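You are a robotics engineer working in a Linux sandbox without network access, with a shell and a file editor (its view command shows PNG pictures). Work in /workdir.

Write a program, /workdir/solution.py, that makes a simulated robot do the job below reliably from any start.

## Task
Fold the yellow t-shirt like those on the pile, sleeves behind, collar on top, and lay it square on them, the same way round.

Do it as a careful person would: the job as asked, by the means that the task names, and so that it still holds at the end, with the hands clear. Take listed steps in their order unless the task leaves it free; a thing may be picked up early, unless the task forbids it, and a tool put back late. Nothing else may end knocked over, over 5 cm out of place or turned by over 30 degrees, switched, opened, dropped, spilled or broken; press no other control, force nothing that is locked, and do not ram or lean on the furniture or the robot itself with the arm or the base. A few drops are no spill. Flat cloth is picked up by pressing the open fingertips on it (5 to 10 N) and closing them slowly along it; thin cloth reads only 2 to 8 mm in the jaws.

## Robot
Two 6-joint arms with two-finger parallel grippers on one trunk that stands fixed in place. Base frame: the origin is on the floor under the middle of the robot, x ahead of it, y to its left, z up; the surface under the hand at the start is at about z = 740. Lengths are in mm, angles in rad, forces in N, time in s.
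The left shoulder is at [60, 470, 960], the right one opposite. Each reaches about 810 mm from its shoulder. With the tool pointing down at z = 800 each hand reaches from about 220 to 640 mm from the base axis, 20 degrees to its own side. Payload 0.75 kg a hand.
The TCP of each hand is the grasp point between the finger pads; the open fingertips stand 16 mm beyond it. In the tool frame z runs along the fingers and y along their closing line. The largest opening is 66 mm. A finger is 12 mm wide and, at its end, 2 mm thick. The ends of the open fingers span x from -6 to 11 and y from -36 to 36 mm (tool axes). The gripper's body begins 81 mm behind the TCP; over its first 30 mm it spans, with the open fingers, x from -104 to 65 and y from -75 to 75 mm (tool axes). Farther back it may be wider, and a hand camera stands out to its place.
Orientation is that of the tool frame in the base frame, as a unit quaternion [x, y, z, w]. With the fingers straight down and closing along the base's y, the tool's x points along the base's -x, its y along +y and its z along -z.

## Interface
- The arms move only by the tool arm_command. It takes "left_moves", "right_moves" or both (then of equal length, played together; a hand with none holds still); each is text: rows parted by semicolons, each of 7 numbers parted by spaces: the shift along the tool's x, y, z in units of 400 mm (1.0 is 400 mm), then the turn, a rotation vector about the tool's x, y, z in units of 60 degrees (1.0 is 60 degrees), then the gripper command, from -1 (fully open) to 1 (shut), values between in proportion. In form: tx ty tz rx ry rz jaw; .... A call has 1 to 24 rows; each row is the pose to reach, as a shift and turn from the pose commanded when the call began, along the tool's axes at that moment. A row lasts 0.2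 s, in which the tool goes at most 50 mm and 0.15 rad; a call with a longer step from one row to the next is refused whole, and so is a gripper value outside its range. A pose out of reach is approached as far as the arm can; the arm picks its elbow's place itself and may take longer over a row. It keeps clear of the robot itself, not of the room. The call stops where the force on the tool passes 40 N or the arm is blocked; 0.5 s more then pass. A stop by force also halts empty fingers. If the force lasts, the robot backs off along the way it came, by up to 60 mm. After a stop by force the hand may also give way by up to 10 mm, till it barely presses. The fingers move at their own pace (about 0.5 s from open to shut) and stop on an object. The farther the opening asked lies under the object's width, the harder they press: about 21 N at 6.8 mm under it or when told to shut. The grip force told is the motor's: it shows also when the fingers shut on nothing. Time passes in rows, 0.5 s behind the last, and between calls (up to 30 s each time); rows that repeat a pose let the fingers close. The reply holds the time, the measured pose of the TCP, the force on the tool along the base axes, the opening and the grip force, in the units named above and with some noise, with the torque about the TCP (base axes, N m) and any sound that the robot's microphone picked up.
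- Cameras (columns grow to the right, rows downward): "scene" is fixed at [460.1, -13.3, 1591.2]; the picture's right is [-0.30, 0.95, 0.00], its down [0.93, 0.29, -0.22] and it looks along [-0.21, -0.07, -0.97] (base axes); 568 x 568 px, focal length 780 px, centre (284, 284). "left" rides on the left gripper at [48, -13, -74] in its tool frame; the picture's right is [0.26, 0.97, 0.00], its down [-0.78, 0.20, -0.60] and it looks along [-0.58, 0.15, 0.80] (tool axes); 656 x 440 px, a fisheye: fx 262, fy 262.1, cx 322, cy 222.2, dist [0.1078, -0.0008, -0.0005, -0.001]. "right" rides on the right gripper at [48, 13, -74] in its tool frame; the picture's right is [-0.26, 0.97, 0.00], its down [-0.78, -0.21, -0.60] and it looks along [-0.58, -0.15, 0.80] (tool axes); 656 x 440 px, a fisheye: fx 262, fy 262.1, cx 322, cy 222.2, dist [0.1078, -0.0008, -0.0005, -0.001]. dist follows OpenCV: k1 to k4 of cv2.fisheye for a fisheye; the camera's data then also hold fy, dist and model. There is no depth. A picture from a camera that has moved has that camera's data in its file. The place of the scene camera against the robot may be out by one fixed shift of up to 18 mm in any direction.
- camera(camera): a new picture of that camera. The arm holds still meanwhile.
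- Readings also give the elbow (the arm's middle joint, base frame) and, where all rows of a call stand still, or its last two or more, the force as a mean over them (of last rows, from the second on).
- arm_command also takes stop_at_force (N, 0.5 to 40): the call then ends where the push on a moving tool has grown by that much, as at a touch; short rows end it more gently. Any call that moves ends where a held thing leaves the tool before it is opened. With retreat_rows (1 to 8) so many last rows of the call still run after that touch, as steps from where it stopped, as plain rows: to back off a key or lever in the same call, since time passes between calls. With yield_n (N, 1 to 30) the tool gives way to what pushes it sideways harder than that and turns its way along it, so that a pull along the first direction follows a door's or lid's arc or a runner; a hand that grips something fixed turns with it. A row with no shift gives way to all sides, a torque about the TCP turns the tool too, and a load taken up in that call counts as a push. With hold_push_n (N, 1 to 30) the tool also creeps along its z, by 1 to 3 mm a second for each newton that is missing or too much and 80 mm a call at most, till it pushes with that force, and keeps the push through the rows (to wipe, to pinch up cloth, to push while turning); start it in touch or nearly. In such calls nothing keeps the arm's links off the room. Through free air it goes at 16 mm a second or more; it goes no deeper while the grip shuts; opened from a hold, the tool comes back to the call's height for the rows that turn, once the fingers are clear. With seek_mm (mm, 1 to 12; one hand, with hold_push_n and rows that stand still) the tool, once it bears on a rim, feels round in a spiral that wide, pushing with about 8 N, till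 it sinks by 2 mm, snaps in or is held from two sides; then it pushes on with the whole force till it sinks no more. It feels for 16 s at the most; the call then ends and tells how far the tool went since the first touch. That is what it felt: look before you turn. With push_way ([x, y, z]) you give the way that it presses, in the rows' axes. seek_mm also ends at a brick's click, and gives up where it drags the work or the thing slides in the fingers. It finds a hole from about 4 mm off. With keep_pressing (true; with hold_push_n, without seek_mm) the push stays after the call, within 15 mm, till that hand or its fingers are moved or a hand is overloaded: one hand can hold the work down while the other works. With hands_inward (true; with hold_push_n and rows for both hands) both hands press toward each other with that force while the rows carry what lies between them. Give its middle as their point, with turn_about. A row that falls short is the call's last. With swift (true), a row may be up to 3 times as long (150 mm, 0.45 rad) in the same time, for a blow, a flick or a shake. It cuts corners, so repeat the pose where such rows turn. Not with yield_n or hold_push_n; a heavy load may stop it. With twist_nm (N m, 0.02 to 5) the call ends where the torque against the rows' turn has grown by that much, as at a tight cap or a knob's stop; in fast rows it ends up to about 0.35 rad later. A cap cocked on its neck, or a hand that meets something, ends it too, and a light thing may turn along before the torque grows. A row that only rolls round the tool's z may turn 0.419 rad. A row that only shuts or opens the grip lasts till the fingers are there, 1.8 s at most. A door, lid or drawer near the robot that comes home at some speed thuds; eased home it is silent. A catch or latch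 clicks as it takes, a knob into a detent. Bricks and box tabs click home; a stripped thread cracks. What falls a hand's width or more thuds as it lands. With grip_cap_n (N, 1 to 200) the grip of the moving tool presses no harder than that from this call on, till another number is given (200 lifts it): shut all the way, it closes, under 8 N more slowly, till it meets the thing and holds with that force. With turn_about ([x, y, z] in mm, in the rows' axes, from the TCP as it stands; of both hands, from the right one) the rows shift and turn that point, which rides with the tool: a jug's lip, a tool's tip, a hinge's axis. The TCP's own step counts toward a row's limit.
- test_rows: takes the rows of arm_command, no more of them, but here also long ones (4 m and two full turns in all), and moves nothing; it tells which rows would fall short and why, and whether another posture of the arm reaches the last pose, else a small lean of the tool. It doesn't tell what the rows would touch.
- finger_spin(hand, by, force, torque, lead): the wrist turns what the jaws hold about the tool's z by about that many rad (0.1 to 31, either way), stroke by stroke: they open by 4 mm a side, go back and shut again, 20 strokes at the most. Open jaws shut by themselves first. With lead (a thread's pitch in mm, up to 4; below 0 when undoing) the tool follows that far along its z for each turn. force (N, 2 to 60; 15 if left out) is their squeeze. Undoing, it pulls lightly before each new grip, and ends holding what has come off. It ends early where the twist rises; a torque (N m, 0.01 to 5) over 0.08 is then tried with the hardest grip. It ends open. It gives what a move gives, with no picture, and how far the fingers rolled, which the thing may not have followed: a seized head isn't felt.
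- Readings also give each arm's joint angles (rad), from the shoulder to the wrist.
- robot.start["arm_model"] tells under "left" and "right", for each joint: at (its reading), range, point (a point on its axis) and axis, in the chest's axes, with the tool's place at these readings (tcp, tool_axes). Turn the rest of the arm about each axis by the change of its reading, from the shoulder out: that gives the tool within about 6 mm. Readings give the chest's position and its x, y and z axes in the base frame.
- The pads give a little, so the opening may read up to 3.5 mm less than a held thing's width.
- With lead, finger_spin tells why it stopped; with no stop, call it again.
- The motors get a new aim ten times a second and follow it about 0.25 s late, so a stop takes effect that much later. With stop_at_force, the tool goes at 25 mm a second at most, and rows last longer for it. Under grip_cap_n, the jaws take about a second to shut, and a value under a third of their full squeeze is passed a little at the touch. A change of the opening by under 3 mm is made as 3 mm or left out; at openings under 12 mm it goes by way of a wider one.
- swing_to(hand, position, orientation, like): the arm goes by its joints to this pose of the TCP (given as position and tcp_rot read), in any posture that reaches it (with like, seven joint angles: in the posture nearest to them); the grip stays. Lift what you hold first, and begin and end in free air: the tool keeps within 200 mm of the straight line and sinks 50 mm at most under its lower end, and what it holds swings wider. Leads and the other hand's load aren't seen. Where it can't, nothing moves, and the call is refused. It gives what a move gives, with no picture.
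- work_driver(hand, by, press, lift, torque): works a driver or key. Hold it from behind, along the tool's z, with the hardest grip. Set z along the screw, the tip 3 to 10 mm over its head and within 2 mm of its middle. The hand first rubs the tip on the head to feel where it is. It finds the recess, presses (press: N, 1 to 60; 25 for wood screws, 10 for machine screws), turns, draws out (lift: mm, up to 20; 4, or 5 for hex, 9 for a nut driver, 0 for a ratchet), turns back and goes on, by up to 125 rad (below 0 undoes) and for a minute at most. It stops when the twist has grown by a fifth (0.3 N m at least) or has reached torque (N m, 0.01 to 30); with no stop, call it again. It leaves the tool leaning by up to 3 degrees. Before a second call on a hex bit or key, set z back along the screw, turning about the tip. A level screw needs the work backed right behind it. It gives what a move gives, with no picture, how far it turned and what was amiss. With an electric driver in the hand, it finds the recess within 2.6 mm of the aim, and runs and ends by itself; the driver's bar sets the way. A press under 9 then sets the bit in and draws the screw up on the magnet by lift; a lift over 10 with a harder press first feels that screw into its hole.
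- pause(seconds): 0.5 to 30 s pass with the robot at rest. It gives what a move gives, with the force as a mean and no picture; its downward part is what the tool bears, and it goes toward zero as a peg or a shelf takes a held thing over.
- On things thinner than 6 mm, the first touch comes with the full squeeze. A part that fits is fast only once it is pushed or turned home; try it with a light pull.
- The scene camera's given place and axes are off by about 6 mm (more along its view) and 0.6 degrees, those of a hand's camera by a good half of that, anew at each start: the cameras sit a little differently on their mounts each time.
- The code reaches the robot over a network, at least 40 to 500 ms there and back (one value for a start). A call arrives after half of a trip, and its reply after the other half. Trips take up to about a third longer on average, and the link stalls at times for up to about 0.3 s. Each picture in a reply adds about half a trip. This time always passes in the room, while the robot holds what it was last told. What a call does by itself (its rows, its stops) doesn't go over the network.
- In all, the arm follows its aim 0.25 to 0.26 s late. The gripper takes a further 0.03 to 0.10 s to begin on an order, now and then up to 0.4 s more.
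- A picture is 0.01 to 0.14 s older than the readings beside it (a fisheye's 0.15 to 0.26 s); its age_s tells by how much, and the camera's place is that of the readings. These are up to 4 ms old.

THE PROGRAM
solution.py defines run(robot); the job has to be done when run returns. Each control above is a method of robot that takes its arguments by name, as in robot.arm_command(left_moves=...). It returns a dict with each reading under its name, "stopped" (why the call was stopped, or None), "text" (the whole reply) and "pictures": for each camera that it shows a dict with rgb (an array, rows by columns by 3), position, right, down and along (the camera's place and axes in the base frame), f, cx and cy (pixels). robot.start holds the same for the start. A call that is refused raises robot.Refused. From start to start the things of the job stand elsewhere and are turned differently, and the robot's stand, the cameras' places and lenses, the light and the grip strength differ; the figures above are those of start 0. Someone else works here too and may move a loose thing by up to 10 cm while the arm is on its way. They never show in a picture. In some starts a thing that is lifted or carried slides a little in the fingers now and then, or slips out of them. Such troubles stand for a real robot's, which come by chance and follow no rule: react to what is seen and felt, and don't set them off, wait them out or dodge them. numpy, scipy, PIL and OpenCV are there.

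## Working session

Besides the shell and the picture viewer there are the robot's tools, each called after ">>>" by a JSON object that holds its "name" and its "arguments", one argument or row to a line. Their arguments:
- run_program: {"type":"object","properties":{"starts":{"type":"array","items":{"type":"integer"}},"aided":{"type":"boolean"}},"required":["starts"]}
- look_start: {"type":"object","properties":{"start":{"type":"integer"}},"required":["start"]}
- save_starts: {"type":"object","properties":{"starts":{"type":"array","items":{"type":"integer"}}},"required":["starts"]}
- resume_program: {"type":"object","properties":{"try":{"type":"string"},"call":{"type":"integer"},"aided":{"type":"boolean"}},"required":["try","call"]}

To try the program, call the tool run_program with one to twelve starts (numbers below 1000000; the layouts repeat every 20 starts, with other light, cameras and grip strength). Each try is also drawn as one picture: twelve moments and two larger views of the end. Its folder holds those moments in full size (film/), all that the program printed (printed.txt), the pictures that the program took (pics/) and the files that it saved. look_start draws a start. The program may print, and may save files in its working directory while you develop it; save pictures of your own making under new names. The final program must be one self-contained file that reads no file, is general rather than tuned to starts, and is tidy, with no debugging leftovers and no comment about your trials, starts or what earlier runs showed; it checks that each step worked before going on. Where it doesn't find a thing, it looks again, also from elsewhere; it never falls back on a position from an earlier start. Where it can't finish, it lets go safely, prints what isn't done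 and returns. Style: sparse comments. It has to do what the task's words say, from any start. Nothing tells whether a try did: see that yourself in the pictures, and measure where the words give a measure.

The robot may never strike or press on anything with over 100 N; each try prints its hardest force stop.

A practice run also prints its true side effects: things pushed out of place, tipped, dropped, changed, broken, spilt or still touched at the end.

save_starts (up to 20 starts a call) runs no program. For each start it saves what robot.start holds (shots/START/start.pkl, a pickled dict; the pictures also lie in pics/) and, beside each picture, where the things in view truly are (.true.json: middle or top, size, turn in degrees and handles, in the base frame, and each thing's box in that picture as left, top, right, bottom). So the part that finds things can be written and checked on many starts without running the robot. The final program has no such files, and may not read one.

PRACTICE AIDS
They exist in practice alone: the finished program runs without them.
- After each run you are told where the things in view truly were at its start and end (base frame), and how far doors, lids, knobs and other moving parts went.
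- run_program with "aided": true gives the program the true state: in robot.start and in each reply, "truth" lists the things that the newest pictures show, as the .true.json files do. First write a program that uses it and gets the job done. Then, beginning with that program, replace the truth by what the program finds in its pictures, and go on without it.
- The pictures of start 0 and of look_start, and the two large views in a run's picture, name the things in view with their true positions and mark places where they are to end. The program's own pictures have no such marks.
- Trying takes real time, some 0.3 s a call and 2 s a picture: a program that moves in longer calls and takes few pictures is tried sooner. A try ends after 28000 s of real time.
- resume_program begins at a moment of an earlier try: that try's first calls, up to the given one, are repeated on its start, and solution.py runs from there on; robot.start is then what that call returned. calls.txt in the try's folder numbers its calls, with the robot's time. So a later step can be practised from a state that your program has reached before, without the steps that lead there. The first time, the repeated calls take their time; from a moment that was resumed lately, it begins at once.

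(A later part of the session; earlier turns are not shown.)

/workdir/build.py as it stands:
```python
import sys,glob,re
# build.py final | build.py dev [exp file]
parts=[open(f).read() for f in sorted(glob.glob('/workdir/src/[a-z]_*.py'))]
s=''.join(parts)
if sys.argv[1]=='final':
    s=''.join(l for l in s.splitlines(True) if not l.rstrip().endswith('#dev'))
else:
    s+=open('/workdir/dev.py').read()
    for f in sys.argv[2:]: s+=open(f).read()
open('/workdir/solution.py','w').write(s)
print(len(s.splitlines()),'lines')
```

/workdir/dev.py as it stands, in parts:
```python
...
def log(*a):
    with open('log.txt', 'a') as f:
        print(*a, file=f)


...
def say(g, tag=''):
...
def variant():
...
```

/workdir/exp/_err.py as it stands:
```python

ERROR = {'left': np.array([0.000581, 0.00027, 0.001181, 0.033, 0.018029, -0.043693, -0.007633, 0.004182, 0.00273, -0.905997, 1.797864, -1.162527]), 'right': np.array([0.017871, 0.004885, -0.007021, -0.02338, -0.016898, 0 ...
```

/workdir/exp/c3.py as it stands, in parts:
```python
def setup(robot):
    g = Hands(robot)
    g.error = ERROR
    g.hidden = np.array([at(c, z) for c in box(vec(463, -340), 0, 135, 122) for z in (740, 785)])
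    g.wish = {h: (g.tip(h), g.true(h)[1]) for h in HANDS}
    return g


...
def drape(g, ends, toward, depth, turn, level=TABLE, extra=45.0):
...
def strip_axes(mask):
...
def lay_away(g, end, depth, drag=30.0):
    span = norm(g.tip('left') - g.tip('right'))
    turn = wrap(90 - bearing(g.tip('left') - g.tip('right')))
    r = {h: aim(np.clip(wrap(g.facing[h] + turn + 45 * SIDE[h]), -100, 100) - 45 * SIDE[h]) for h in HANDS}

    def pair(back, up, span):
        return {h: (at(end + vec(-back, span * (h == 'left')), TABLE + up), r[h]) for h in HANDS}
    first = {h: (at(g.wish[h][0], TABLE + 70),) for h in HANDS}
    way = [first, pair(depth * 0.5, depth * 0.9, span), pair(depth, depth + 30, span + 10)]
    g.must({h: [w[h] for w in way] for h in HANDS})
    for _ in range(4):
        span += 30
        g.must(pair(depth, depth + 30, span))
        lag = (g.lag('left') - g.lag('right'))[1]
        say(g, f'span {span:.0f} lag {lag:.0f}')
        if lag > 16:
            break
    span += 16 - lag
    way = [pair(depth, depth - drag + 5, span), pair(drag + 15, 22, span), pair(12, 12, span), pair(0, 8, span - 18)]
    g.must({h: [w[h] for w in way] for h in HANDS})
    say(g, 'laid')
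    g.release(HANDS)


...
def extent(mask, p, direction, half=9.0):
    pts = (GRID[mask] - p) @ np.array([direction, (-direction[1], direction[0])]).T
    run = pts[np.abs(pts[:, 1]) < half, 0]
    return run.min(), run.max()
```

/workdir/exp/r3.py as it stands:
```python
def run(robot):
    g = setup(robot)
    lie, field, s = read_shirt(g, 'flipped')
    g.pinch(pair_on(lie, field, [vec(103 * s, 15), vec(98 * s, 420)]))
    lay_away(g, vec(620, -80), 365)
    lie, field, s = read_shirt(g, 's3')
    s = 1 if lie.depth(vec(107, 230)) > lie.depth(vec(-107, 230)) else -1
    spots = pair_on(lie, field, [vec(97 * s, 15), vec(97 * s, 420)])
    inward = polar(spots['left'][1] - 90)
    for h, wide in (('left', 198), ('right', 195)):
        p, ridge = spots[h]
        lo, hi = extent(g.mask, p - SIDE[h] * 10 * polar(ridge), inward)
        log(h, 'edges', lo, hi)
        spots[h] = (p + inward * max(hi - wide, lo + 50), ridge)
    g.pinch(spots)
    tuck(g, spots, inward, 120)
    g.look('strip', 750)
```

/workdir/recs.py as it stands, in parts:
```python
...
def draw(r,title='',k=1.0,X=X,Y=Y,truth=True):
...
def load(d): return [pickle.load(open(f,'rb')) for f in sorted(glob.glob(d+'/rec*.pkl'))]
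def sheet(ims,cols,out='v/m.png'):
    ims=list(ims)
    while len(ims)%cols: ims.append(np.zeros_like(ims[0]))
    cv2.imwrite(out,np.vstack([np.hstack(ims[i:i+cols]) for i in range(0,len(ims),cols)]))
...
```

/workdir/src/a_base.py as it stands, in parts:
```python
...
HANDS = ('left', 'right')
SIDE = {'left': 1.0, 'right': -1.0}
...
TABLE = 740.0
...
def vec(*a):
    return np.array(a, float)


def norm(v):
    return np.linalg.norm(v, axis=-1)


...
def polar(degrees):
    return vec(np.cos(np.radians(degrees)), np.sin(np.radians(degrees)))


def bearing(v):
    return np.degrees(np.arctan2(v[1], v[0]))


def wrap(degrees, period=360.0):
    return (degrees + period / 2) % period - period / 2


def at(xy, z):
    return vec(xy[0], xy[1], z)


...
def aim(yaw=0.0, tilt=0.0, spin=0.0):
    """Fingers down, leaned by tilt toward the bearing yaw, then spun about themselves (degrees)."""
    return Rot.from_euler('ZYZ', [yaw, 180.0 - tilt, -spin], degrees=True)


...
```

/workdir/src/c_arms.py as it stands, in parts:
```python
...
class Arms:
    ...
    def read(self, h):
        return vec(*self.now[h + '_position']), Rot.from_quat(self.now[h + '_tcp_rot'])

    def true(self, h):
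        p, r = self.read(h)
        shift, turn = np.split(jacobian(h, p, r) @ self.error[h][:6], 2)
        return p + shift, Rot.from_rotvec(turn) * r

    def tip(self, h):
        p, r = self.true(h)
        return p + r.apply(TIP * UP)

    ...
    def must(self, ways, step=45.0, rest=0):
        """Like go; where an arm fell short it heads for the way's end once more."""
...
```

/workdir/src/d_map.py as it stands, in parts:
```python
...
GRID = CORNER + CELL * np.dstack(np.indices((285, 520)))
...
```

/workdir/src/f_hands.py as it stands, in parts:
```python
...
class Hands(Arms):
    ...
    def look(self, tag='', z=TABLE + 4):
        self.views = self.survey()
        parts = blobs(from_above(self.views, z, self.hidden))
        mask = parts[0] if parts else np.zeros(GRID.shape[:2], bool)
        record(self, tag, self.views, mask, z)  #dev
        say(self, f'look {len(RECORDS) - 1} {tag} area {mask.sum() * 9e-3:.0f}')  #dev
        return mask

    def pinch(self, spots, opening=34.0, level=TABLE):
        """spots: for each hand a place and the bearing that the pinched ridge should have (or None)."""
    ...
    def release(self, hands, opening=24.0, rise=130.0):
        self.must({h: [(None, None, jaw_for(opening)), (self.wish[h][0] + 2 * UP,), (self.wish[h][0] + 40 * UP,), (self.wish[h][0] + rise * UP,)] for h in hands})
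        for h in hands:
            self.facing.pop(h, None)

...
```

```bash
cd /workdir; cat exp/e6.py; cat recs.py show.py mockr.py tools.py err.py; ls shots | head -30; python - <<'E'
import json,glob
for s in range(20):
    f=glob.glob(f'/workdir/shots/{s}/pics/*scene*.true.json')
    if not f: print(s,'none'); continue
    d=json.load(open(f[0]))
    if s==0: print(json.dumps(d)[:2500])
E
```

```text
SIGHTS = [((380, 330, 1215), 90, 20), ((300, 380, 1235), 70, 15), ((430, 300, 1135), 90, 15), ((450, 430, 1035), 90, 0), ((450, 430, 1035), 0, 0),
          ((350, 250, 920), 0, 0), ((550, 200, 920), 30, 20), ((450, 200, 985), 30, 10), ((300, 200, 1135), 30, 10), ((260, 300, 1235), 0, 10)]


def sight(h, p, yaw, tilt):
    return vec(p[0], p[1] * SIDE[h], p[2]), aim(-yaw * SIDE[h], tilt), SHUT


class Job:
    def __init__(self, robot):
        self.g = g = Arms(robot)
        views = []
        for s in SIGHTS:
            g.must({h: sight(h, *s) for h in HANDS}, rest=1)
            views += [g.view(h) for h in HANDS]
        g.error, self.edges, miss = calibrate(views)
        log('edges', self.edges.round(), np.degrees(np.percentile(miss, [50, 90])).round(2), len(miss))
        best = None
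        for m in blobs(from_above(views[-2:], 779.0), 15000):
            (cx, cy), (a, b), ang = cv2.minAreaRect(np.float32(GRID[m]))
            fill = m.sum() * 9 / (a * b)
            log('blob', np.round([cx, cy, a, b, ang]), round(fill, 2))
            if best is None or fill > best[0]:
                best = fill, vec(cx, cy), wrap(ang, 90)
        self.pile = box(best[1], best[2], 135, 122)
        self.hidden = np.array([at(c, z) for c in self.pile for z in (740, 785)])
        self.near = self.edges[0]
        self.right = max(-70.0, self.pile[:, 1].max() + 30)
        self.facing = {}
        self.opening = (66.0, 44.0)[int(abs(robot.start['left_position'][0]) * 10) % 2]
        log('opening', self.opening, 'right', self.right)

    def look(self, tag, hands=HANDS, move=True):
        g = self.g
        views = []
        if move:
            for tilt in (28, 10):
                g.must({'left': (vec(270, 300, 1235), aim(0, tilt), SHUT), 'right': (vec(270, -130, 1235), aim(0, tilt), SHUT)}, rest=1)
                views += [g.view(h) for h in hands]
        else:
            views = [g.view(h) for h in hands]
        parts = blobs(from_above(views, 744.0, self.hidden))
        mask = parts[0] if parts else np.zeros(GRID.shape[:2], bool)
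        record(g, tag, views, mask)
        say(g, f'look {len(RECORDS) - 1} {tag} area {mask.sum() * 9e-3:.0f}')
        return mask

    def pinch(self, spots, depth=13.0):
        g, ways = self.g, {}
        mark(*spots.values())
        for h, xy in spots.items():
            tip = at(xy, TABLE)
            r = grip_pose(h, tip)
            if r is None:
                raise Trouble(f'out of reach {h} {xy}')
            self.facing[h] = heading(h, tip)
            jaw = jaw_for(self.opening)
            ways[h] = [(tip + 150 * UP, r, jaw), (tip + 20 * UP,), (tip - depth * UP,)]
        for h in HANDS:
            if h not in spots and not g.holds(h):
                ways[h] = [(vec(300, 540 * SIDE[h], 1130), aim(0, 10)), (), ()]
        g.must(ways, rest=1)
        say(g, 'down')
        g.must({h: [(None, None, jaw + (SHUT - jaw) * k / 5) for k in range(1, 5)] + [(None, None, SHUT)] for h in spots}, rest=2)
        say(g, 'pinched')
        g.must({h: (at(xy, TABLE + 50),) for h, xy in spots.items()})
        say(g, 'lifted')
        return all(g.holds(h) for h in spots)

    def release(self, hands):
        g = self.g
        g.must({h: [(None, None, jaw_for(45)), (), (g.wish[h][0] + 25 * UP,), (g.wish[h][0] + 150 * UP,)] for h in hands})

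    def trail(self):
        g = self.g
        x, y = self.near + 170, self.right - 40
        r = aim(-45, 10)
        g.must({'left': [((g.wish['left'][0] + vec(x, y, 1250)) / 2 + 60 * UP, r), (vec(x, y, 1335),)]}, rest=2)
        say(g, 'hang')
        g.must({'left': (vec(x, y + 520, 940),), 'right': (vec(280, -200, 1235), aim(0, 12), SHUT)}, rest=1)
        if not g.holds('left'):
            return None, 0
        pts = GRID[self.look('trail', ['right'], False)]
        hand = g.tip('left')[:2]
        tip = pts[np.argmin(pts[:, 1])]
        pts = pts[norm(pts - tip) < 150]
        tip = pts[np.argmax(norm(pts - hand))]
        inner = pts[norm(pts - tip) < 40].mean(0)
        return tip + 13 * unit(inner - tip), norm(tip - hand)

    def lay(self, ends, depth, most, slack):
        """ends: where the right hand ends and the bearing of the line to the left hand."""
        g = self.g
        end, angle = ends
        gap = g.wish['left'][0] - g.wish['right'][0]
        sep = min(norm(gap) - 10, most - 60)
        turn = wrap(angle - bearing(gap))
        r = {h: aim(np.clip(self.facing[h] + turn, -45 * SIDE[h] - 90, -45 * SIDE[h] + 90)) for h in HANDS}
        def pair(x, z, sep):
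            return {'right': (at(end + (x, 0), z), r['right']), 'left': (at(end + (x, 0) + sep * polar(angle), z), r['left'])}
        g.must(pair(depth * 0.5, TABLE + depth + 40, sep))
        say(g, 'up')
        while sep < most:
            sep += 30
            g.must(pair(depth * 0.5, TABLE + depth + 40, sep))
            lag = (g.lag('left') - g.lag('right'))[:2] @ polar(angle)
            log('   sep', round(sep), 'lag', round(lag), g.width('left'), g.width('right'))
            if lag > 14:
                sep -= 2 * lag
                break
        say(g, f'taut {sep:.0f}')
        sep -= slack
        way = [pair(depth + 50, TABLE + depth + 30, sep)] * 3 + [pair(30, TABLE + 30, sep), pair(0, TABLE + 6, sep - 10)]
        g.must({h: [w[h] for w in way] for h in HANDS})
        say(g, 'laid')
        held = {h: g.tip(h)[:2] for h in HANDS}
        self.release(HANDS)
        return held


def inset(pts, tip, by=13):
    return tip + by * unit(pts[norm(pts - tip) < 40].mean(0) - tip)


def diagonal(j, spot):
    g = j.g
    for attempt in range(5):
        if j.pinch({'left': spot}):
            spot, reach = j.trail()
            log('reach', round(reach))
            if spot is not None and reach > 400:
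                j.facing['left'] = -45
                if j.pinch({'right': spot}):
                    return j.lay((vec(j.near + 50, j.right), 90), 350, 600, 0)
                j.release(['right'])
            g.must({'left': (g.wish['left'][0] * (1, 1, 0) + vec(0, 60, 800),)})
            j.release(['left'])
            if spot is not None:
                continue
        else:
            j.release(['left'])
        pts = GRID[j.look('again')]
        ok = norm(pts - shoulder('left')[:2]) < 690
        spot = inset(pts, pts[np.argmax(norm(pts - pts.mean(0)) * ok)], 22)
    raise Trouble('no diagonal')


def run(robot):
    j = Job(robot)
    g = j.g
    try:
        pts = GRID[j.look('heap')]
        ok = norm(pts - shoulder('left')[:2]) < 690
        spot = inset(pts, pts[np.argmax(norm(pts - pts.mean(0)) * ok)], 25)
        for k in range(2):
            held = diagonal(j, spot)
            pts = GRID[j.look('diag')]
            tip = pts[np.argmax(pts[:, 0])]
            spot = inset(pts, tip)
            if abs(tip[1] - held['right'][1]) < abs(tip[1] - held['left'][1]):
                break
        else:
            return
        hem = inset(pts, pts[np.argmin(pts[:, 1])])
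        if j.pinch({'left': spot, 'right': hem}):
            j.lay((vec(j.near + 90, j.right), 100), 480, 450, 25)
        j.look('side')
    except Trouble as e:
        log('TROUBLE', e)
import sys,glob,pickle,cv2,numpy as np,os
X=(130,850); Y=(-330,650)
def cell(p): return (int((Y[1]-p[1])/3),int((X[1]-p[0])/3))
def draw(r,title='',k=1.0,X=X,Y=Y,truth=True):
    i0,i1=int((X[0]-120)/3),int((X[1]-120)/3); j0,j1=int((Y[0]+780)/3),int((Y[1]+780)/3)
    im=r['rgb'][i0:i1,j0:j1][::-1,::-1,::-1].copy(); m=r['mask'][i0:i1,j0:j1][::-1,::-1].astype(np.uint8)
    im=cv2.resize(im,None,fx=k,fy=k,interpolation=cv2.INTER_CUBIC if k>1 else cv2.INTER_AREA)
    f=lambda p:(int(((780+0)*0+(-780+3*(j1-1))-p[1])/3*k+k/2),int(((120+3*(i1-1))-p[0])/3*k+k/2))
    cs=cv2.findContours(cv2.resize(m,None,fx=k,fy=k,interpolation=cv2.INTER_NEAREST),cv2.RETR_EXTERNAL,cv2.CHAIN_APPROX_NONE)[0]
    cv2.drawContours(im,cs,-1,(0,120,0),1)
    for t in r['truth'] if truth else []:
        if t['name']=='yellow t-shirt':
            for n,p in zip('HHSSN',t['own_corners']+[t['neck']]): cv2.putText(im,n,(f(p)[0]-4,f(p)[1]+4),0,0.4,(255,0,0),1)
    for p in r['marks']:
        if p.ndim==1: cv2.drawMarker(im,f(p),(0,0,255),cv2.MARKER_TILTED_CROSS,8,2)
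        else: cv2.polylines(im,[np.int32([f(q) for q in p])],True,(255,0,255),1)
    cv2.putText(im,title+' '+r['tag'],(3,13),0,0.45,(0,255,255),1)
    return im
def load(d): return [pickle.load(open(f,'rb')) for f in sorted(glob.glob(d+'/rec*.pkl'))]
def sheet(ims,cols,out='v/m.png'):
    ims=list(ims)
    while len(ims)%cols: ims.append(np.zeros_like(ims[0]))
    cv2.imwrite(out,np.vstack([np.hstack(ims[i:i+cols]) for i in range(0,len(ims),cols)]))
if __name__=='__main__':
    # recs.py RUN starts(comma|all) tags(comma|all) cols scale
    run,starts,tags,cols,k=sys.argv[1],sys.argv[2],sys.argv[3],int(sys.argv[4]),float(sys.argv[5])
    ds=sorted(glob.glob(f'runs/{run}_*')) if starts=='all' else [glob.glob(f'runs/{run}_start{s}')[0] for s in starts.split(',')]
    ims=[]
    for d in ds:
        R=load(d)
        for i,r in enumerate(R):
            if tags=='all' or r['tag'] in tags.split(',') or (tags=='last' and i==len(R)-1): ims.append(draw(r,f"{d.split('start')[-1]}:{i}",k))
    print(len(ims)); sheet(ims,cols)
import sys
from recs import *
# show.py RUN_startN [x0 x1 y0 y1]: all records and scene pictures of one try
d='runs/'+sys.argv[1]; a=[int(v) for v in sys.argv[2:6]] or [200,720,-280,420]
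ims=[draw(r,'',2.2,X=a[:2],Y=a[2:]) for r in load(d)]
h,w=ims[0].shape[:2]
for f in sorted(glob.glob(d+'/pics/*scene.png')):
    im=np.zeros_like(ims[0]); m=min(h,w); im[:m,:m]=cv2.resize(cv2.imread(f),(m,m),interpolation=cv2.INTER_AREA); ims.append(im)
sheet(ims,3)
import mock,glob,json,cv2,os,numpy as np,sys,pickle
fs=sorted(glob.glob('/workdir/runs/008_start13/pics/*.png'))[4:-1]
def pic(f):
    d=json.load(open(f[:-4]+'.json')); d['rgb']=cv2.imread(f)[:,:,::-1]; return d
P={'left':pic(fs[8]),'right':pic(fs[9])}
mock.Mock.camera=lambda s,camera:{'pictures':P}
mock.Mock.test_rows=lambda s,**k:{'text':'ok'}
masks=[pickle.load(open('/workdir/runs/%s/rec%03d.pkl'%(a.split(':')[0],int(a.split(':')[1])),'rb'))['mask'] for a in sys.argv[1:]]
os.makedirs('/tmp/mock',exist_ok=True); os.chdir('/tmp/mock'); os.system('rm -f log.txt rec*')
ns={}; exec(compile(open('/workdir/solution.py').read(),'solution.py','exec'),ns)
ns['calibrate']=lambda v:({h:np.zeros(12) for h in ('left','right')},np.array([212.,847,610,-518]),np.zeros(3))
old=ns['Hands'].look
def look(s,*a,**k):
    old(s,*a,**k); return masks.pop(0) if len(masks)>1 else masks[0]
ns['Hands'].look=look
m=mock.Mock(13); ns['run'](m); print(m.t,m.n)
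import json,glob,cv2,numpy as np,pickle,os,sys
np.set_printoptions(linewidth=200,suppress=True,legacy='1.25')
def log(*a): pass
for _f in sorted(glob.glob('/workdir/src/[a-y]_*.py')): exec(compile(open(_f).read(),_f,'exec'))
from mont import mont
def ortho(v,z=741,x=(100,900),y=(-800,700),s=2.0,grid=True):
    X,Y=np.meshgrid(np.arange(x[1],x[0],-s),np.arange(y[1],y[0],-s),indexing='ij')
    px=v.pixel(np.stack([X,Y,np.full_like(X,z)],-1)).astype(np.float32)
    im=cv2.remap(v.rgb,px[...,0],px[...,1],cv2.INTER_LINEAR)[:,:,::-1].copy()
    if grid:
        for a in range(int(np.ceil(x[0]/100))*100,int(x[1]),100):
            for b in range(int(np.ceil(y[0]/100))*100,int(y[1]),100):
                cv2.circle(im,(int((y[1]-b)/s),int((x[1]-a)/s)),2 if b==0 or a==400 else 1,(0,0,255),-1)
    return im
def load(png):
    d=json.load(open(png[:-4]+'.json')); d['rgb']=cv2.imread(png)[:,:,::-1]
    h='left' if 'left' in os.path.basename(png) else 'right'; s=SIDE[h]
    A=Rot.from_matrix(np.array([d['right'],d['down'],d['along']]).T)
    M=Rot.from_matrix(np.array([[0.257*s,0.966,0],[-0.778,0.207*s,-0.596],[-0.576,0.153*s,0.803]]).T)
    R=A*M.inv(); p=np.array(d['position'])-R.apply([48.4,-13.3*s,-73.7])
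    return View(d,h,(p,R))
import sys,pickle,glob,numpy as np
r=pickle.load(open(sorted(glob.glob(f'/workdir/runs/{sys.argv[1]}/rec*.pkl'))[0],'rb'))
open('/workdir/exp/_err.py','w').write('\nERROR = {%s}\n'%', '.join(f"'{h}': np.array({[round(float(x),6) for x in e]})" for h,e in r['error'].items()))
0
1
10
11
12
13
14
15
16
17
18
19
2
3
4
5
6
7
8
9
{"time_s": 0.0, "things": [{"name": "yellow t-shirt", "centre": [479.0, -2.0, 775.0], "corners": [[363.0, 52.0, 744.0], [505.0, -112.0, 743.0], [590.0, -52.0, 747.0], [507.0, 88.0, 750.0]], "top_z": 868.0, "own_corners": [[399.0, -7.0, 742.0], [472.0, 20.0, 741.0], [508.0, -98.0, 741.0], [410.0, 63.0, 743.0]], "lies_open": 0.17, "neck": [578.0, -42.0, 742.0], "box": [185, 383, 389, 568]}]}
```

```bash
cd /workdir; which gcc cc g++ clang tcc; python -c "import numba" ; python -c "import mujoco"; cat runs/020_start4/log.txt | cut -c1-220 | head -30; cat exp/r2.py; ls runs/020_start4 runs/020_start4/film
```

```text
variant 0
[333.2 7s] look 0 strip area 90 | l [ 271  298 1235] d[ 1 -2  0] F[ 5 -4  7] w0.0 | r [ 271 -130 1234] d[ 1  0 -1] F[ 0 -1 -6] w0.0
     own [[417, -99, 742], [489, -106, 744], [401, 248, 746], [432, 266, 755]] neck [423, 354, 742] open 0.51 top 771.0
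   strip [416. 126.] 474 225 90
[337.9 14s] down | l [492 111 745] d[ 7 -8 21] F[-6  5 14] w33.8 | r [373 118 748] d[ 6 11 27] F[ -6 -12  10] w34.0
     own [[417, -96, 742], [490, -103, 744], [402, 247, 746], [433, 265, 755]] neck [422, 353, 742] open 0.51 top 769.0
[339.8 27s] pinched | l [494 110 745] d[ 9 -9 20] F[ 2 -3 12] w3.4 | r [378 123 748] d[11 15 32] F[ 0 -1 11] w6.3
     own [[410, -79, 742], [482, -95, 744], [406, 240, 747], [438, 257, 755]] neck [432, 346, 742] open 0.49 top 769.0
facing {'right': 24.815863074043932, 'left': 1.4210854715202004e-14} 130.77930481282
[342.7 40s] hang | l [ 502  174 1014] d[  1  -2 -16] F[-1  0 -5] w2.9 | r [ 374  180 1015] d[  3   4 -14] F[ 6 15  1] w2.9
     own [[359, 153, 791], [504, 130, 787], [455, 168, 806], [392, 164, 806]] neck [423, 168, 777] open 0.12 top 1024.0
[345.6 54s] down | l [505 -66 766] d[4 3 5] F[-11  14   3] w2.9 | r [376 -62 759] d[ 5  7 -3] F[ 5  9 -5] w2.9
     own [[336, 74, 742], [510, 114, 742], [456, 120, 741], [379, 89, 749]] neck [417, 152, 742] open 0.33 top 798.0
[353.4 73s] look 1 packet area 57 | l [ 271  300 1234] d[ 1  0 -1] F[ 4 -4  9] w0.0 | r [ 268 -132 1238] d[-2 -2  3] F[-1 -4 -8] w0.0
     own [[336, 74, 742], [510, 114, 742], [456, 120, 741], [379, 89, 748]] neck [417, 152, 742] open 0.34 top 798.0


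def strip_of(mask):
    pts = GRID[mask]
    c = pts.mean(0)
    u = np.linalg.svd(pts - c, full_matrices=False)[2][0]
    u = u * np.sign(u[1])
    mid = pts[np.abs((pts - c) @ vec(-u[1], u[0])) < 15]
    t = (mid - c) @ u
    return c + t.min() * u, c + t.max() * u, u


def run(robot):
    k = variant()
    log('variant', k, time.ctime())
    g = Hands(robot)
    g.error = ERROR
    g.hidden = np.array([at(c, z) for c in box(vec(463, -340), 0, 135, 122) for z in (740, 785)])
    g.wish = {h: (g.tip(h), g.true(h)[1]) for h in HANDS}
    mask = g.look('start', 748)
    hem, collar, u = strip_of(mask)
    height = (80, 160, 130)[k]
    if k < 2:
        start, end = collar - 14 * u, hem + 38 * u
    else:
        start, end = hem + 14 * u, collar - 24 * u
    g.pinch({'left': (start, bearing(u) - 90)})
    r = aim(g.facing['left'])
    way = [(at(start + (end - start) * s, TABLE + z), r) for s, z in ((0.02, 0.5 * height), (0.1, 0.85 * height), (0.25, height), (0.7, height), (0.9, 0.7 * height), (1, 25))]
    g.must({'left': way[:4]}, step=35)
    say(g, 'mid')
    g.must({'left': way[4:]}, step=35, rest=1)
    say(g, 'carried')
    g.release(['left'])
    g.look('half', 755)
runs/020_start4:
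calls.txt
film
film.png
log.txt
pics
printed.txt
rec000.pkl
rec001.pkl
solution.py

runs/020_start4/film:
00_330s.png
01_330s.png
02_330s.png
03_343s.png
04_343s.png
05_343s.png
06_343s.png
07_343s.png
08_343s.png
09_354s.png
10_354s.png
11_354s.pngwhich: no gcc in (/usr/local/sbin:/usr/local/bin:/usr/sbin:/usr/bin:/sbin:/bin)
which: no cc in (/usr/local/sbin:/usr/local/bin:/usr/sbin:/usr/bin:/sbin:/bin)
which: no g++ in (/usr/local/sbin:/usr/local/bin:/usr/sbin:/usr/bin:/sbin:/bin)
which: no clang in (/usr/local/sbin:/usr/local/bin:/usr/sbin:/usr/bin:/sbin:/bin)
which: no tcc in (/usr/local/sbin:/usr/local/bin:/usr/sbin:/usr/bin:/sbin:/bin)
Traceback (most recent call last):
  File "<string>", line 1, in <module>
    import numba
ModuleNotFoundError: No module named 'numba'
```

```bash
cd /workdir; python - <<'E'
import json,glob
for s in range(20):
    out=None
    for f in glob.glob(f'/workdir/shots/{s}/pics/*.true.json'):
        for t in json.load(open(f))['things']:
            if t['name']!='yellow t-shirt' and out is None: out={k:v for k,v in t.items() if k!='box'}
    print(s,out)
E
python - <<'E'
import sys; sys.path.insert(0,'/workdir')
from recs import *
ims=[draw(r,'',2.2,X=(200,720),Y=(-480,420)) for d in ('020','021') for r in load(f'runs/{d}_start4')]
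sheet(ims,2)
E
```

```text
0 None
1 {'name': 'folded yellow t-shirt', 'centre': [398.0, -517.0, 771.0], 'size': [215.0, 244.0, 21.0], 'yaw': -108.0, 'tilt': 0, 'foot_top_z': [761.0, 781.0]}
2 {'name': 'folded yellow t-shirt', 'centre': [425.0, -337.0, 771.0], 'size': [215.0, 244.0, 21.0], 'yaw': -100.0, 'tilt': 0, 'foot_top_z': [761.0, 781.0]}
3 {'name': 'folded yellow t-shirt', 'centre': [399.0, -302.0, 771.0], 'size': [215.0, 244.0, 21.0], 'yaw': -104.0, 'tilt': 0, 'foot_top_z': [761.0, 781.0]}
4 {'name': 'folded yellow t-shirt', 'centre': [466.0, -347.0, 771.0], 'size': [215.0, 244.0, 21.0], 'yaw': -94.0, 'tilt': 0, 'foot_top_z': [761.0, 781.0]}
5 {'name': 'folded yellow t-shirt', 'centre': [479.0, -408.0, 771.0], 'size': [215.0, 244.0, 21.0], 'yaw': -99.0, 'tilt': 0, 'foot_top_z': [761.0, 781.0]}
6 {'name': 'folded yellow t-shirt', 'centre': [417.0, -376.0, 771.0], 'size': [215.0, 244.0, 21.0], 'yaw': -101.0, 'tilt': 0, 'foot_top_z': [761.0, 781.0]}
7 {'name': 'folded yellow t-shirt', 'centre': [391.0, -498.0, 771.0], 'size': [215.0, 244.0, 21.0], 'yaw': -81.0, 'tilt': 0, 'foot_top_z': [761.0, 781.0]}
8 {'name': 'folded yellow t-shirt', 'centre': [498.0, -317.0, 771.0], 'size': [215.0, 244.0, 21.0], 'yaw': -96.0, 'tilt': 0, 'foot_top_z': [761.0, 781.0]}
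9 None
10 {'name': 'folded yellow t-shirt', 'centre': [469.0, -354.0, 771.0], 'size': [215.0, 244.0, 21.0], 'yaw': -71.0, 'tilt': 0, 'foot_top_z': [761.0, 781.0]}
11 {'name': 'folded yellow t-shirt', 'centre': [415.0, -292.0, 771.0], 'size': [215.0, 244.0, 21.0], 'yaw': -92.0, 'tilt': 0, 'foot_top_z': [761.0, 781.0]}
12 {'name': 'folded yellow t-shirt', 'centre': [476.0, -235.0, 771.0], 'size': [215.0, 244.0, 21.0], 'yaw': -83.0, 'tilt': 0, 'foot_top_z': [761.0, 781.0]}
13 {'name': 'folded yellow t-shirt', 'centre': [425.0, -195.0, 771.0], 'size': [215.0, 244.0, 21.0], 'yaw': -82.0, 'tilt': 0, 'foot_top_z': [761.0, 781.0]}
14 {'name': 'folded yellow t-shirt', 'centre': [460.0, -315.0, 771.0], 'size': [215.0, 244.0, 21.0], 'yaw': -87.0, 'tilt': 0, 'foot_top_z': [761.0, 781.0]}
15 None
16 None
17 {'name': 'folded yellow t-shirt', 'centre': [395.0, -525.0, 771.0], 'size': [215.0, 244.0, 21.0], 'yaw': -110.0, 'tilt': 0, 'foot_top_z': [761.0, 781.0]}
18 {'name': 'folded yellow t-shirt', 'centre': [420.0, -462.0, 771.0], 'size': [215.0, 244.0, 21.0], 'yaw': -115.0, 'tilt': 0, 'foot_top_z': [761.0, 781.0]}
19 None
```

View /workdir/v/m.png

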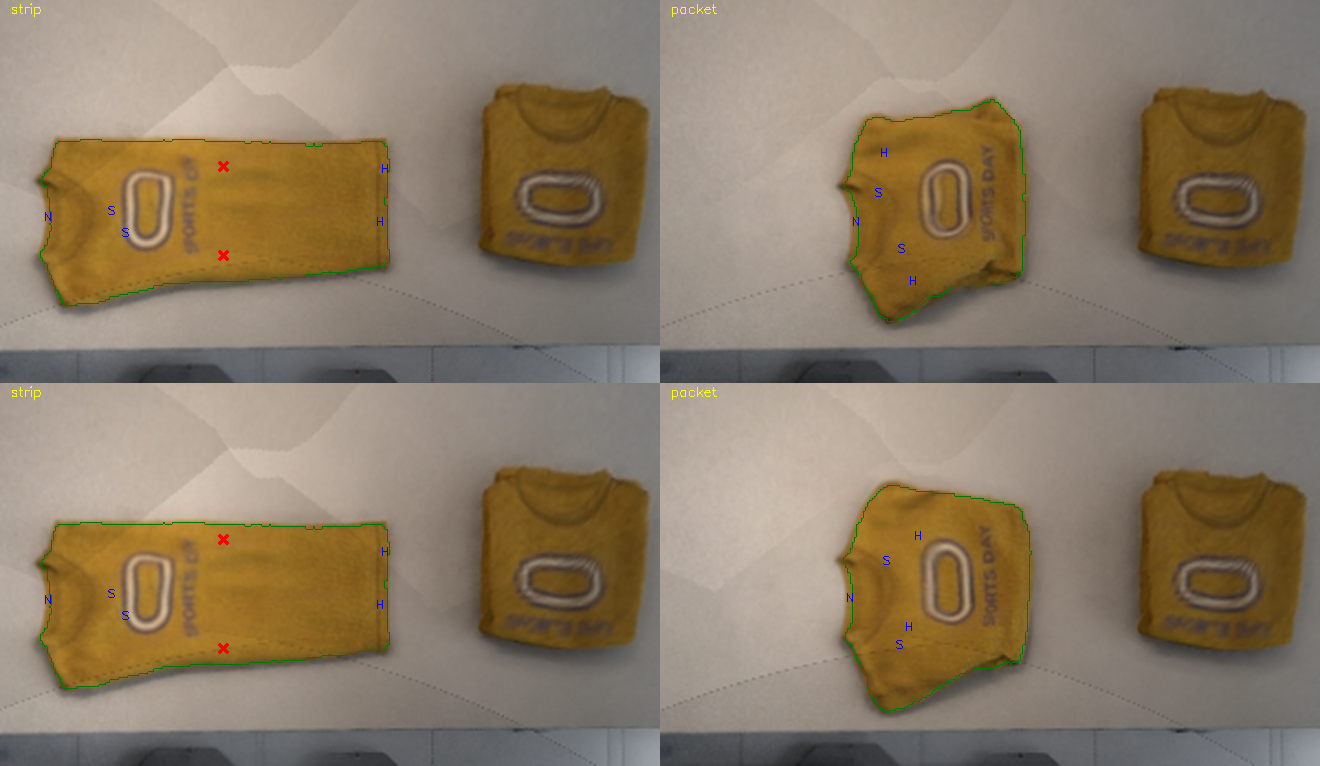

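```bash
cd /workdir; python - <<'E'
s=open('exp/c3.py').read()
a=s.index("    for _ in range(4):\n        span += 30"); b=s.index("    way = [pair(depth, depth - drag + 5")
s=s[:a]+"    span += 28\n    g.must(pair(depth, depth + 30, span))\n    say(g, f'span {span:.0f}')\n"+s[b:]
s+='''

def h2(g, mask, v=235.0, inset=42.0, opening=54.0):
    c, length, width, angle = strip_axes(mask)
    lo, hi = extent(mask, c, polar(angle), 25.0)
    middle = c + polar(angle) * (lo + v)
    a, b = extent(mask, middle, polar(angle - 90))
    log('   across', a, b)
    spots = {'right': (middle + (a + inset) * polar(angle - 90), angle - 90), 'left': (middle + (b - inset) * polar(angle - 90), angle - 90)}
    g.pinch(spots, opening)
    span = norm(g.tip('left') - g.tip('right')) + 8
    log('   facing', g.facing, 'span', span)
    end = vec(440, -60)
    drape(g, {h: end + SIDE[h] * span / 2 * polar(0) for h in HANDS}, -90, 235, 0 - (angle - 90), extra=20)
    g.look('packet', 760)
'''
open('exp/c3.py','w').write(s)
s=open('exp/r3.py').read()
s=s.replace("lay_away(g, vec(620, -80), 365)","lay_away(g, vec(620, -110), 365)").replace("    g.look('strip', 750)","    h2(g, g.look('strip', 750))")
open('exp/r3.py','w').write(s)
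E
cat exp/r3.py; python build.py dev exp/_err.py exp/c3.py exp/r3.py; rm -rf v/claim*
```

```text
def run(robot):
    g = setup(robot)
    lie, field, s = read_shirt(g, 'flipped')
    g.pinch(pair_on(lie, field, [vec(103 * s, 15), vec(98 * s, 420)]))
    lay_away(g, vec(620, -110), 365)
    lie, field, s = read_shirt(g, 's3')
    s = 1 if lie.depth(vec(107, 230)) > lie.depth(vec(-107, 230)) else -1
    spots = pair_on(lie, field, [vec(97 * s, 15), vec(97 * s, 420)])
    inward = polar(spots['left'][1] - 90)
    for h, wide in (('left', 198), ('right', 195)):
        p, ridge = spots[h]
        lo, hi = extent(g.mask, p - SIDE[h] * 10 * polar(ridge), inward)
        log(h, 'edges', lo, hi)
        spots[h] = (p + inward * max(hi - wide, lo + 50), ridge)
    g.pinch(spots)
    tuck(g, spots, inward, 120)
    h2(g, g.look('strip', 750))
838 lines
```

>>> {"name": "resume_program", "arguments": {
  "try": "014_start4",
  "call": 192,
  "aided": true
}}

```text
start 4: the program crashed; ended at 346 s after 33 calls; force stops 0; side effects: sports tee is still touched; picture: runs/023_start4/film.png
truly, at the start (base frame, mm): yellow t-shirt middle [544.0, 57.0, 775.0], its own corners (two of the hem, then the upper outer ends) [[467.0, 81.0, 742.0], [545.0, 80.0, 741.0], [535.0, -43.0, 741.0], [504.0, 142.0, 743.0]], the middle of its top edge [621.0, -17.0, 742.0], 17% lying open; folded yellow t-shirt middle [466.0, -347.0, 771.0], turned -94.0 degrees; folded yellow t-shirt middle [475.0, -347.0, 750.0], turned -96.0 degrees
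truly, at the end (base frame, mm): yellow t-shirt middle [447.0, 66.0, 794.0], its own corners (two of the hem, then the upper outer ends) [[366.0, 101.0, 744.0], [516.0, 102.0, 746.0], [428.0, 59.0, 748.0], [452.0, 80.0, 759.0]], the middle of its top edge [455.0, 182.0, 752.0], 18% lying open; folded yellow t-shirt middle [466.0, -347.0, 771.0], turned -94.0 degrees; folded yellow t-shirt middle [475.0, -347.0, 750.0], turned -96.0 degrees
Traceback (most recent call last):
  File "solution.py", line 838, in run
    h2(g, g.look('strip', 750))
    ~~^^^^^^^^^^^^^^^^^^^^^^^^^
  File "solution.py", line 818, in h2
    drape(g, {h: end + SIDE[h] * span / 2 * polar(0) for h in HANDS}, -90, 235, 0 - (angle - 90), extra=20)
    ~~~~~^^^^^^^^^^^^^^^^^^^^^^^^^^^^^^^^^^^^^^^^^^^^^^^^^^^^^^^^^^^^^^^^^^^^^^^^^^^^^^^^^^^^^^^^^^^^^^^^^^
  File "solution.py", line 742, in drape
    g.must({h: [w[h] for w in way[3:]] for h in ends}, step=35)
    ~~~~~~^^^^^^^^^^^^^^^^^^^^^^^^^^^^^^^^^^^^^^^^^^^^^^^^^^^^^
  File "solution.py", line 333, in must
    raise Trouble(self.now['stopped'] or 'an arm did not get to its place')
<run_path>.Trouble: an arm did not get to its place
```

```bash
cd /workdir; grep -v "own " runs/023_start4/log.txt | cut -c1-260 | head -40; tail -12 runs/023_start4/calls.txt | cut -c1-200; python show.py 023_start4 150 780 -280 450
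```

```text
[284.9 8s] look 0 flipped area 150 | l [ 269  299 1236] d[-1 -1  1] F[ 4 -4  7] w0.0 | r [ 270 -130 1234] d[ 0  0 -1] F[-1 -3 -7] w0.0
   lie [263. 138. -92. 308. 157.] 0.056
   pair [(array([532., 354.]), 5.0), (array([563., -63.]), 2.3)]
[295.6 34s] pinched | l [531 350 741] d[ 6 -6 11] F[ 2 -2 10] w3.6 | r [570 -53 745] d[13 14 30] F[ 7  4 12] w5.1
[300.0 56s] span 433 | l [ 256  321 1134] d[ 1 -1 -1] F[ 5 -6  5] w3.4 | r [ 259 -108 1130] d[ 4  2 -5] F[ 7 11  6] w4.6
[303.7 72s] laid | l [621 305 752] d[2 0 4] F[-17   5   2] w3.6 | r [ 620 -103  759] d[ 0  8 12] F[-17  -9   3] w4.6
[310.8 88s] look 1 s3 area 129 | l [ 269  299 1234] d[-1 -1 -1] F[ 5 -4  9] w0.0 | r [ 271 -129 1230] d[ 1  2 -5] F[ 0 -1 -5] w0.0
   lie [ 90.  87.  91. 637. 119.] 0.059
   pair [(array([443., 314.]), 2.1), (array([ 457., -107.]), 2.1)]
left edges -80.85904178829306 195.76791925958184
right edges -75.74047177724366 185.89418103674967
[318.9 107s] pinched | l [439 313 742] d[ 5 -3 10] F[-2 -1 11] w6.1 | r [ 454 -101  742] d[12 11 22] F[-3 -3 11] w7.8
[324.2 132s] tucked | l [319 309 748] d[ 0 -1 -1] F[ 6 -4 -5] w3.0 | r [ 338 -102  747] d[ 4  3 -3] F[ 7  9 -3] w1.7
[332.6 152s] look 2 strip area 86 | l [ 269  299 1236] d[-1 -1  1] F[ 4 -4  9] w0.0 | r [ 270 -132 1237] d[ 0 -2  2] F[-2 -6 -8] w0.0
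   strip [426. 123.] 468 206 93
   across -84.09791197318238 96.46849853385766
[339.0 174s] pinched | l [481 132 746] d[ 7 -5 18] F[ 4 -2 13] w7.4 | r [392 135 748] d[12 14 31] F[ 6 16  9] w6.5
   facing {'right': 26.604964433933816, 'left': 3.317781448364272} span 97.28049700778048
[342.4 198s] hang | l [489 194 996] d[  0  -1 -14] F[ 14 -10   4] w7.2 | r [ 394  194 1021] d[ 2  0 12] F[ -4 -13  -1] w6.1
   ODD None {'left hand out of reach, approached as far as the arm can': 'row 9 (row 9: the arm would meet the other arm; short by 5.0 mm and 0.0 rad)'}
   ODD None {'left hand out of reach, approached as far as the arm can': 'row 1 (row 1: the arm would meet the other arm; short by 28.0 mm and 0.035 rad)'}
214 327.3 s arm_command
215 330.7 s arm_command
216 330.8 s camera
217 330.9 s camera
218 332.6 s arm_command
219 332.6 s camera
220 332.8 s camera
221 337.0 s arm_command
222 339.0 s arm_command
223 342.4 s arm_command
224 345.3 s arm_command
225 346.2 s arm_command
```

View /workdir/v/m.png

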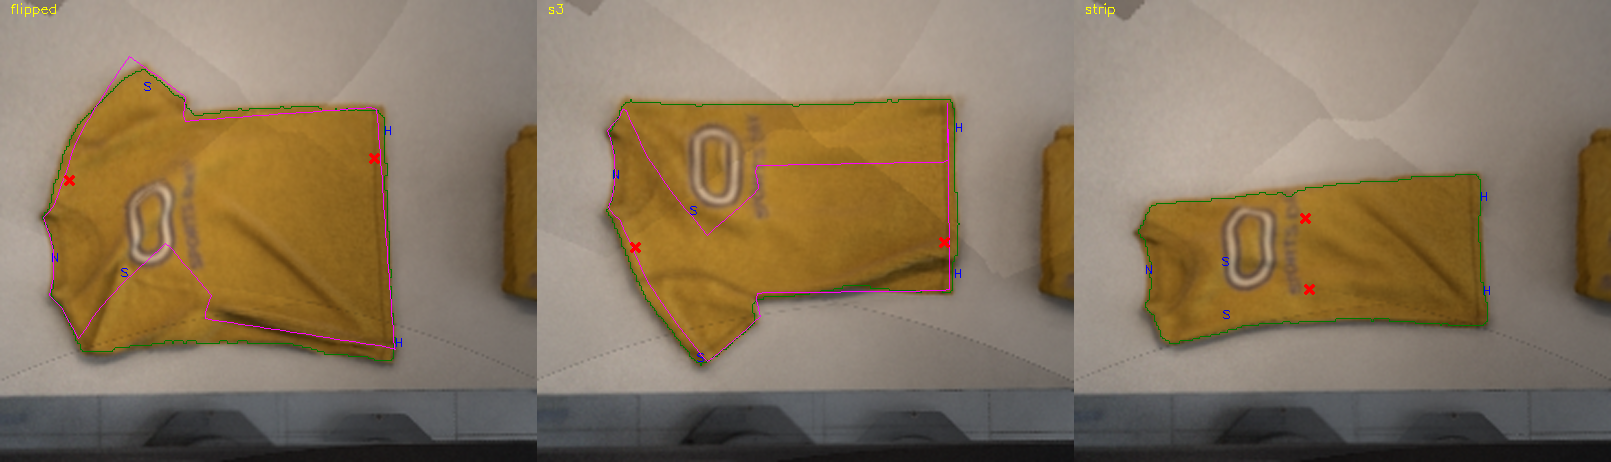

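```bash
cd /workdir; cat >> exp/c3.py <<'E'


def halve(g, mask, collar, middle, angle, level, v=232.0, inset=40.0, opening=54.0, extra=0.0, up=30.0):
    c = GRID[mask].mean(0)
    lo, hi = extent(mask, c, polar(collar), 25.0)
    fold = c + polar(collar) * (hi - v)
    across = polar(wrap(collar + 90, 180))
    a, b = extent(mask, fold, across)
    log('   across', a, b, 'along', lo, hi)
    g.pinch({'right': (fold + (a + inset) * across, bearing(across)), 'left': (fold + (b - inset) * across, bearing(across))}, opening)
    fold = fold + (a + b) / 2 * across
    turn = wrap(angle - collar)
    offset = {h: (g.tip(h)[:2] - fold) @ across + 3 * SIDE[h] for h in HANDS}
    r = {'right': aim(g.facing['right'] + turn, 35), 'left': aim(g.facing['left'] + turn, -20)}
    end = middle - 114 * polar(angle)

    def pose(back, up):
        return {h: (at(end + back * polar(angle) + offset[h] * polar(bearing(across) + turn), level + up), r[h]) for h in HANDS}
    way = [{h: (at(g.wish[h][0], TABLE + 245),) for h in HANDS}, pose(v + extra, v + up)]
    g.must({h: [w[h] for w in way] for h in HANDS}, rest=3)
    say(g, 'hang')
    g.must({h: [w[h] for w in (pose(25, 40), pose(0, 20))] for h in HANDS}, step=35)
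    say(g, 'draped')
    g.release(HANDS)
    return g.look('packet', level + 20)
E
cat > exp/r4.py <<'E'


def run(robot):
    k = variant()
    g = setup(robot)
    mask = g.look('strip', 750)
    c, length, width, angle = strip_axes(mask)
    halve(g, mask, angle, vec(420, 0), 180, TABLE, **[dict(), dict(inset=30.0, opening=44.0)][k])
E
python build.py dev exp/_err.py exp/c3.py exp/r4.py; rm -rf v/claim*
```

```text
852 lines
```

>>> {"name": "resume_program", "arguments": {
  "try": "023_start4",
  "call": 220,
  "aided": true
}}

```text
start 4: the program ran to its end; ended at 360 s after 17 calls; force stops 0; side effects: none; picture: runs/024_start4/film.png
truly, at the start (base frame, mm): yellow t-shirt middle [544.0, 57.0, 775.0], its own corners (two of the hem, then the upper outer ends) [[467.0, 81.0, 742.0], [545.0, 80.0, 741.0], [535.0, -43.0, 741.0], [504.0, 142.0, 743.0]], the middle of its top edge [621.0, -17.0, 742.0], 17% lying open; folded yellow t-shirt middle [466.0, -347.0, 771.0], turned -94.0 degrees; folded yellow t-shirt middle [475.0, -347.0, 750.0], turned -96.0 degrees
truly, at the end (base frame, mm): yellow t-shirt middle [455.0, 10.0, 761.0], its own corners (two of the hem, then the upper outer ends) [[372.0, -21.0, 742.0], [399.0, 89.0, 748.0], [399.0, -31.0, 753.0], [411.0, 7.0, 769.0]], the middle of its top edge [314.0, -3.0, 742.0], 26% lying open
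```

```bash
cd /workdir; cat runs/024_start4/log.txt | cut -c1-260 | head -40; python show.py 024_start4 200 680 -500 450
```

```text
[336.2 130s] look 0 strip area 86 | l [ 270  300 1235] d[0 0 0] F[ 5 -4  8] w0.0 | r [ 270 -126 1228] d[ 0  4 -6] F[-1 -1 -5] w0.0
     own [[382, -114, 742], [511, -110, 745], [349, 240, 741], [422, 242, 748]] neck [411, 347, 742] open 0.5 top 782.0
   strip [426. 124.] 468 208 93
   across -86.68172583523324 94.49551664673592 along -221.09349165048434 231.9063531792854
[340.9 138s] down | l [485 116 746] d[ 9 -6 21] F[-4  3 15] w54.0 | r [382 121 747] d[ 4 15 26] F[ -8 -14  12] w54.0
     own [[382, -113, 742], [511, -110, 746], [350, 239, 741], [423, 241, 748]] neck [413, 346, 743] open 0.49 top 777.0
[343.5 153s] pinched | l [488 114 746] d[12 -8 19] F[10 -8 12] w7.8 | r [389 124 746] d[11 17 28] F[ 8 15 10] w7.0
     own [[384, -91, 742], [511, -90, 746], [360, 227, 741], [434, 226, 748]] neck [430, 331, 742] open 0.44 top 776.0
[348.5 180s] hang | l [306  59 993] d[ 4  0 -9] F[ 7 -9  2] w6.8 | r [304 -40 996] d[ 2  6 -6] F[7 9 0] w5.9
     own [[337, -24, 781], [349, 67, 789], [320, -31, 837], [300, 15, 874]] neck [274, -17, 769] open 0.11 top 1018.0
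[351.2 195s] draped | l [537  56 768] d[ 2 -3  8] F[-15  10   2] w6.8 | r [532 -33 769] d[-1 12 10] F[-14  -8   3] w5.9
     own [[372, -21, 743], [401, 89, 749], [399, -30, 754], [414, 8, 769]] neck [315, -2, 742] open 0.25 top 800.0
[359.4 217s] look 1 packet area 44 | l [ 270  300 1235] d[-1  0  0] F[ 4 -4  9] w0.0 | r [ 270 -126 1229] d[ 0  5 -6] F[ 0  2 -3] w0.0
     own [[372, -21, 742], [399, 89, 748], [399, -31, 753], [411, 7, 769]] neck [314, -3, 742] open 0.26 top 802.0
```

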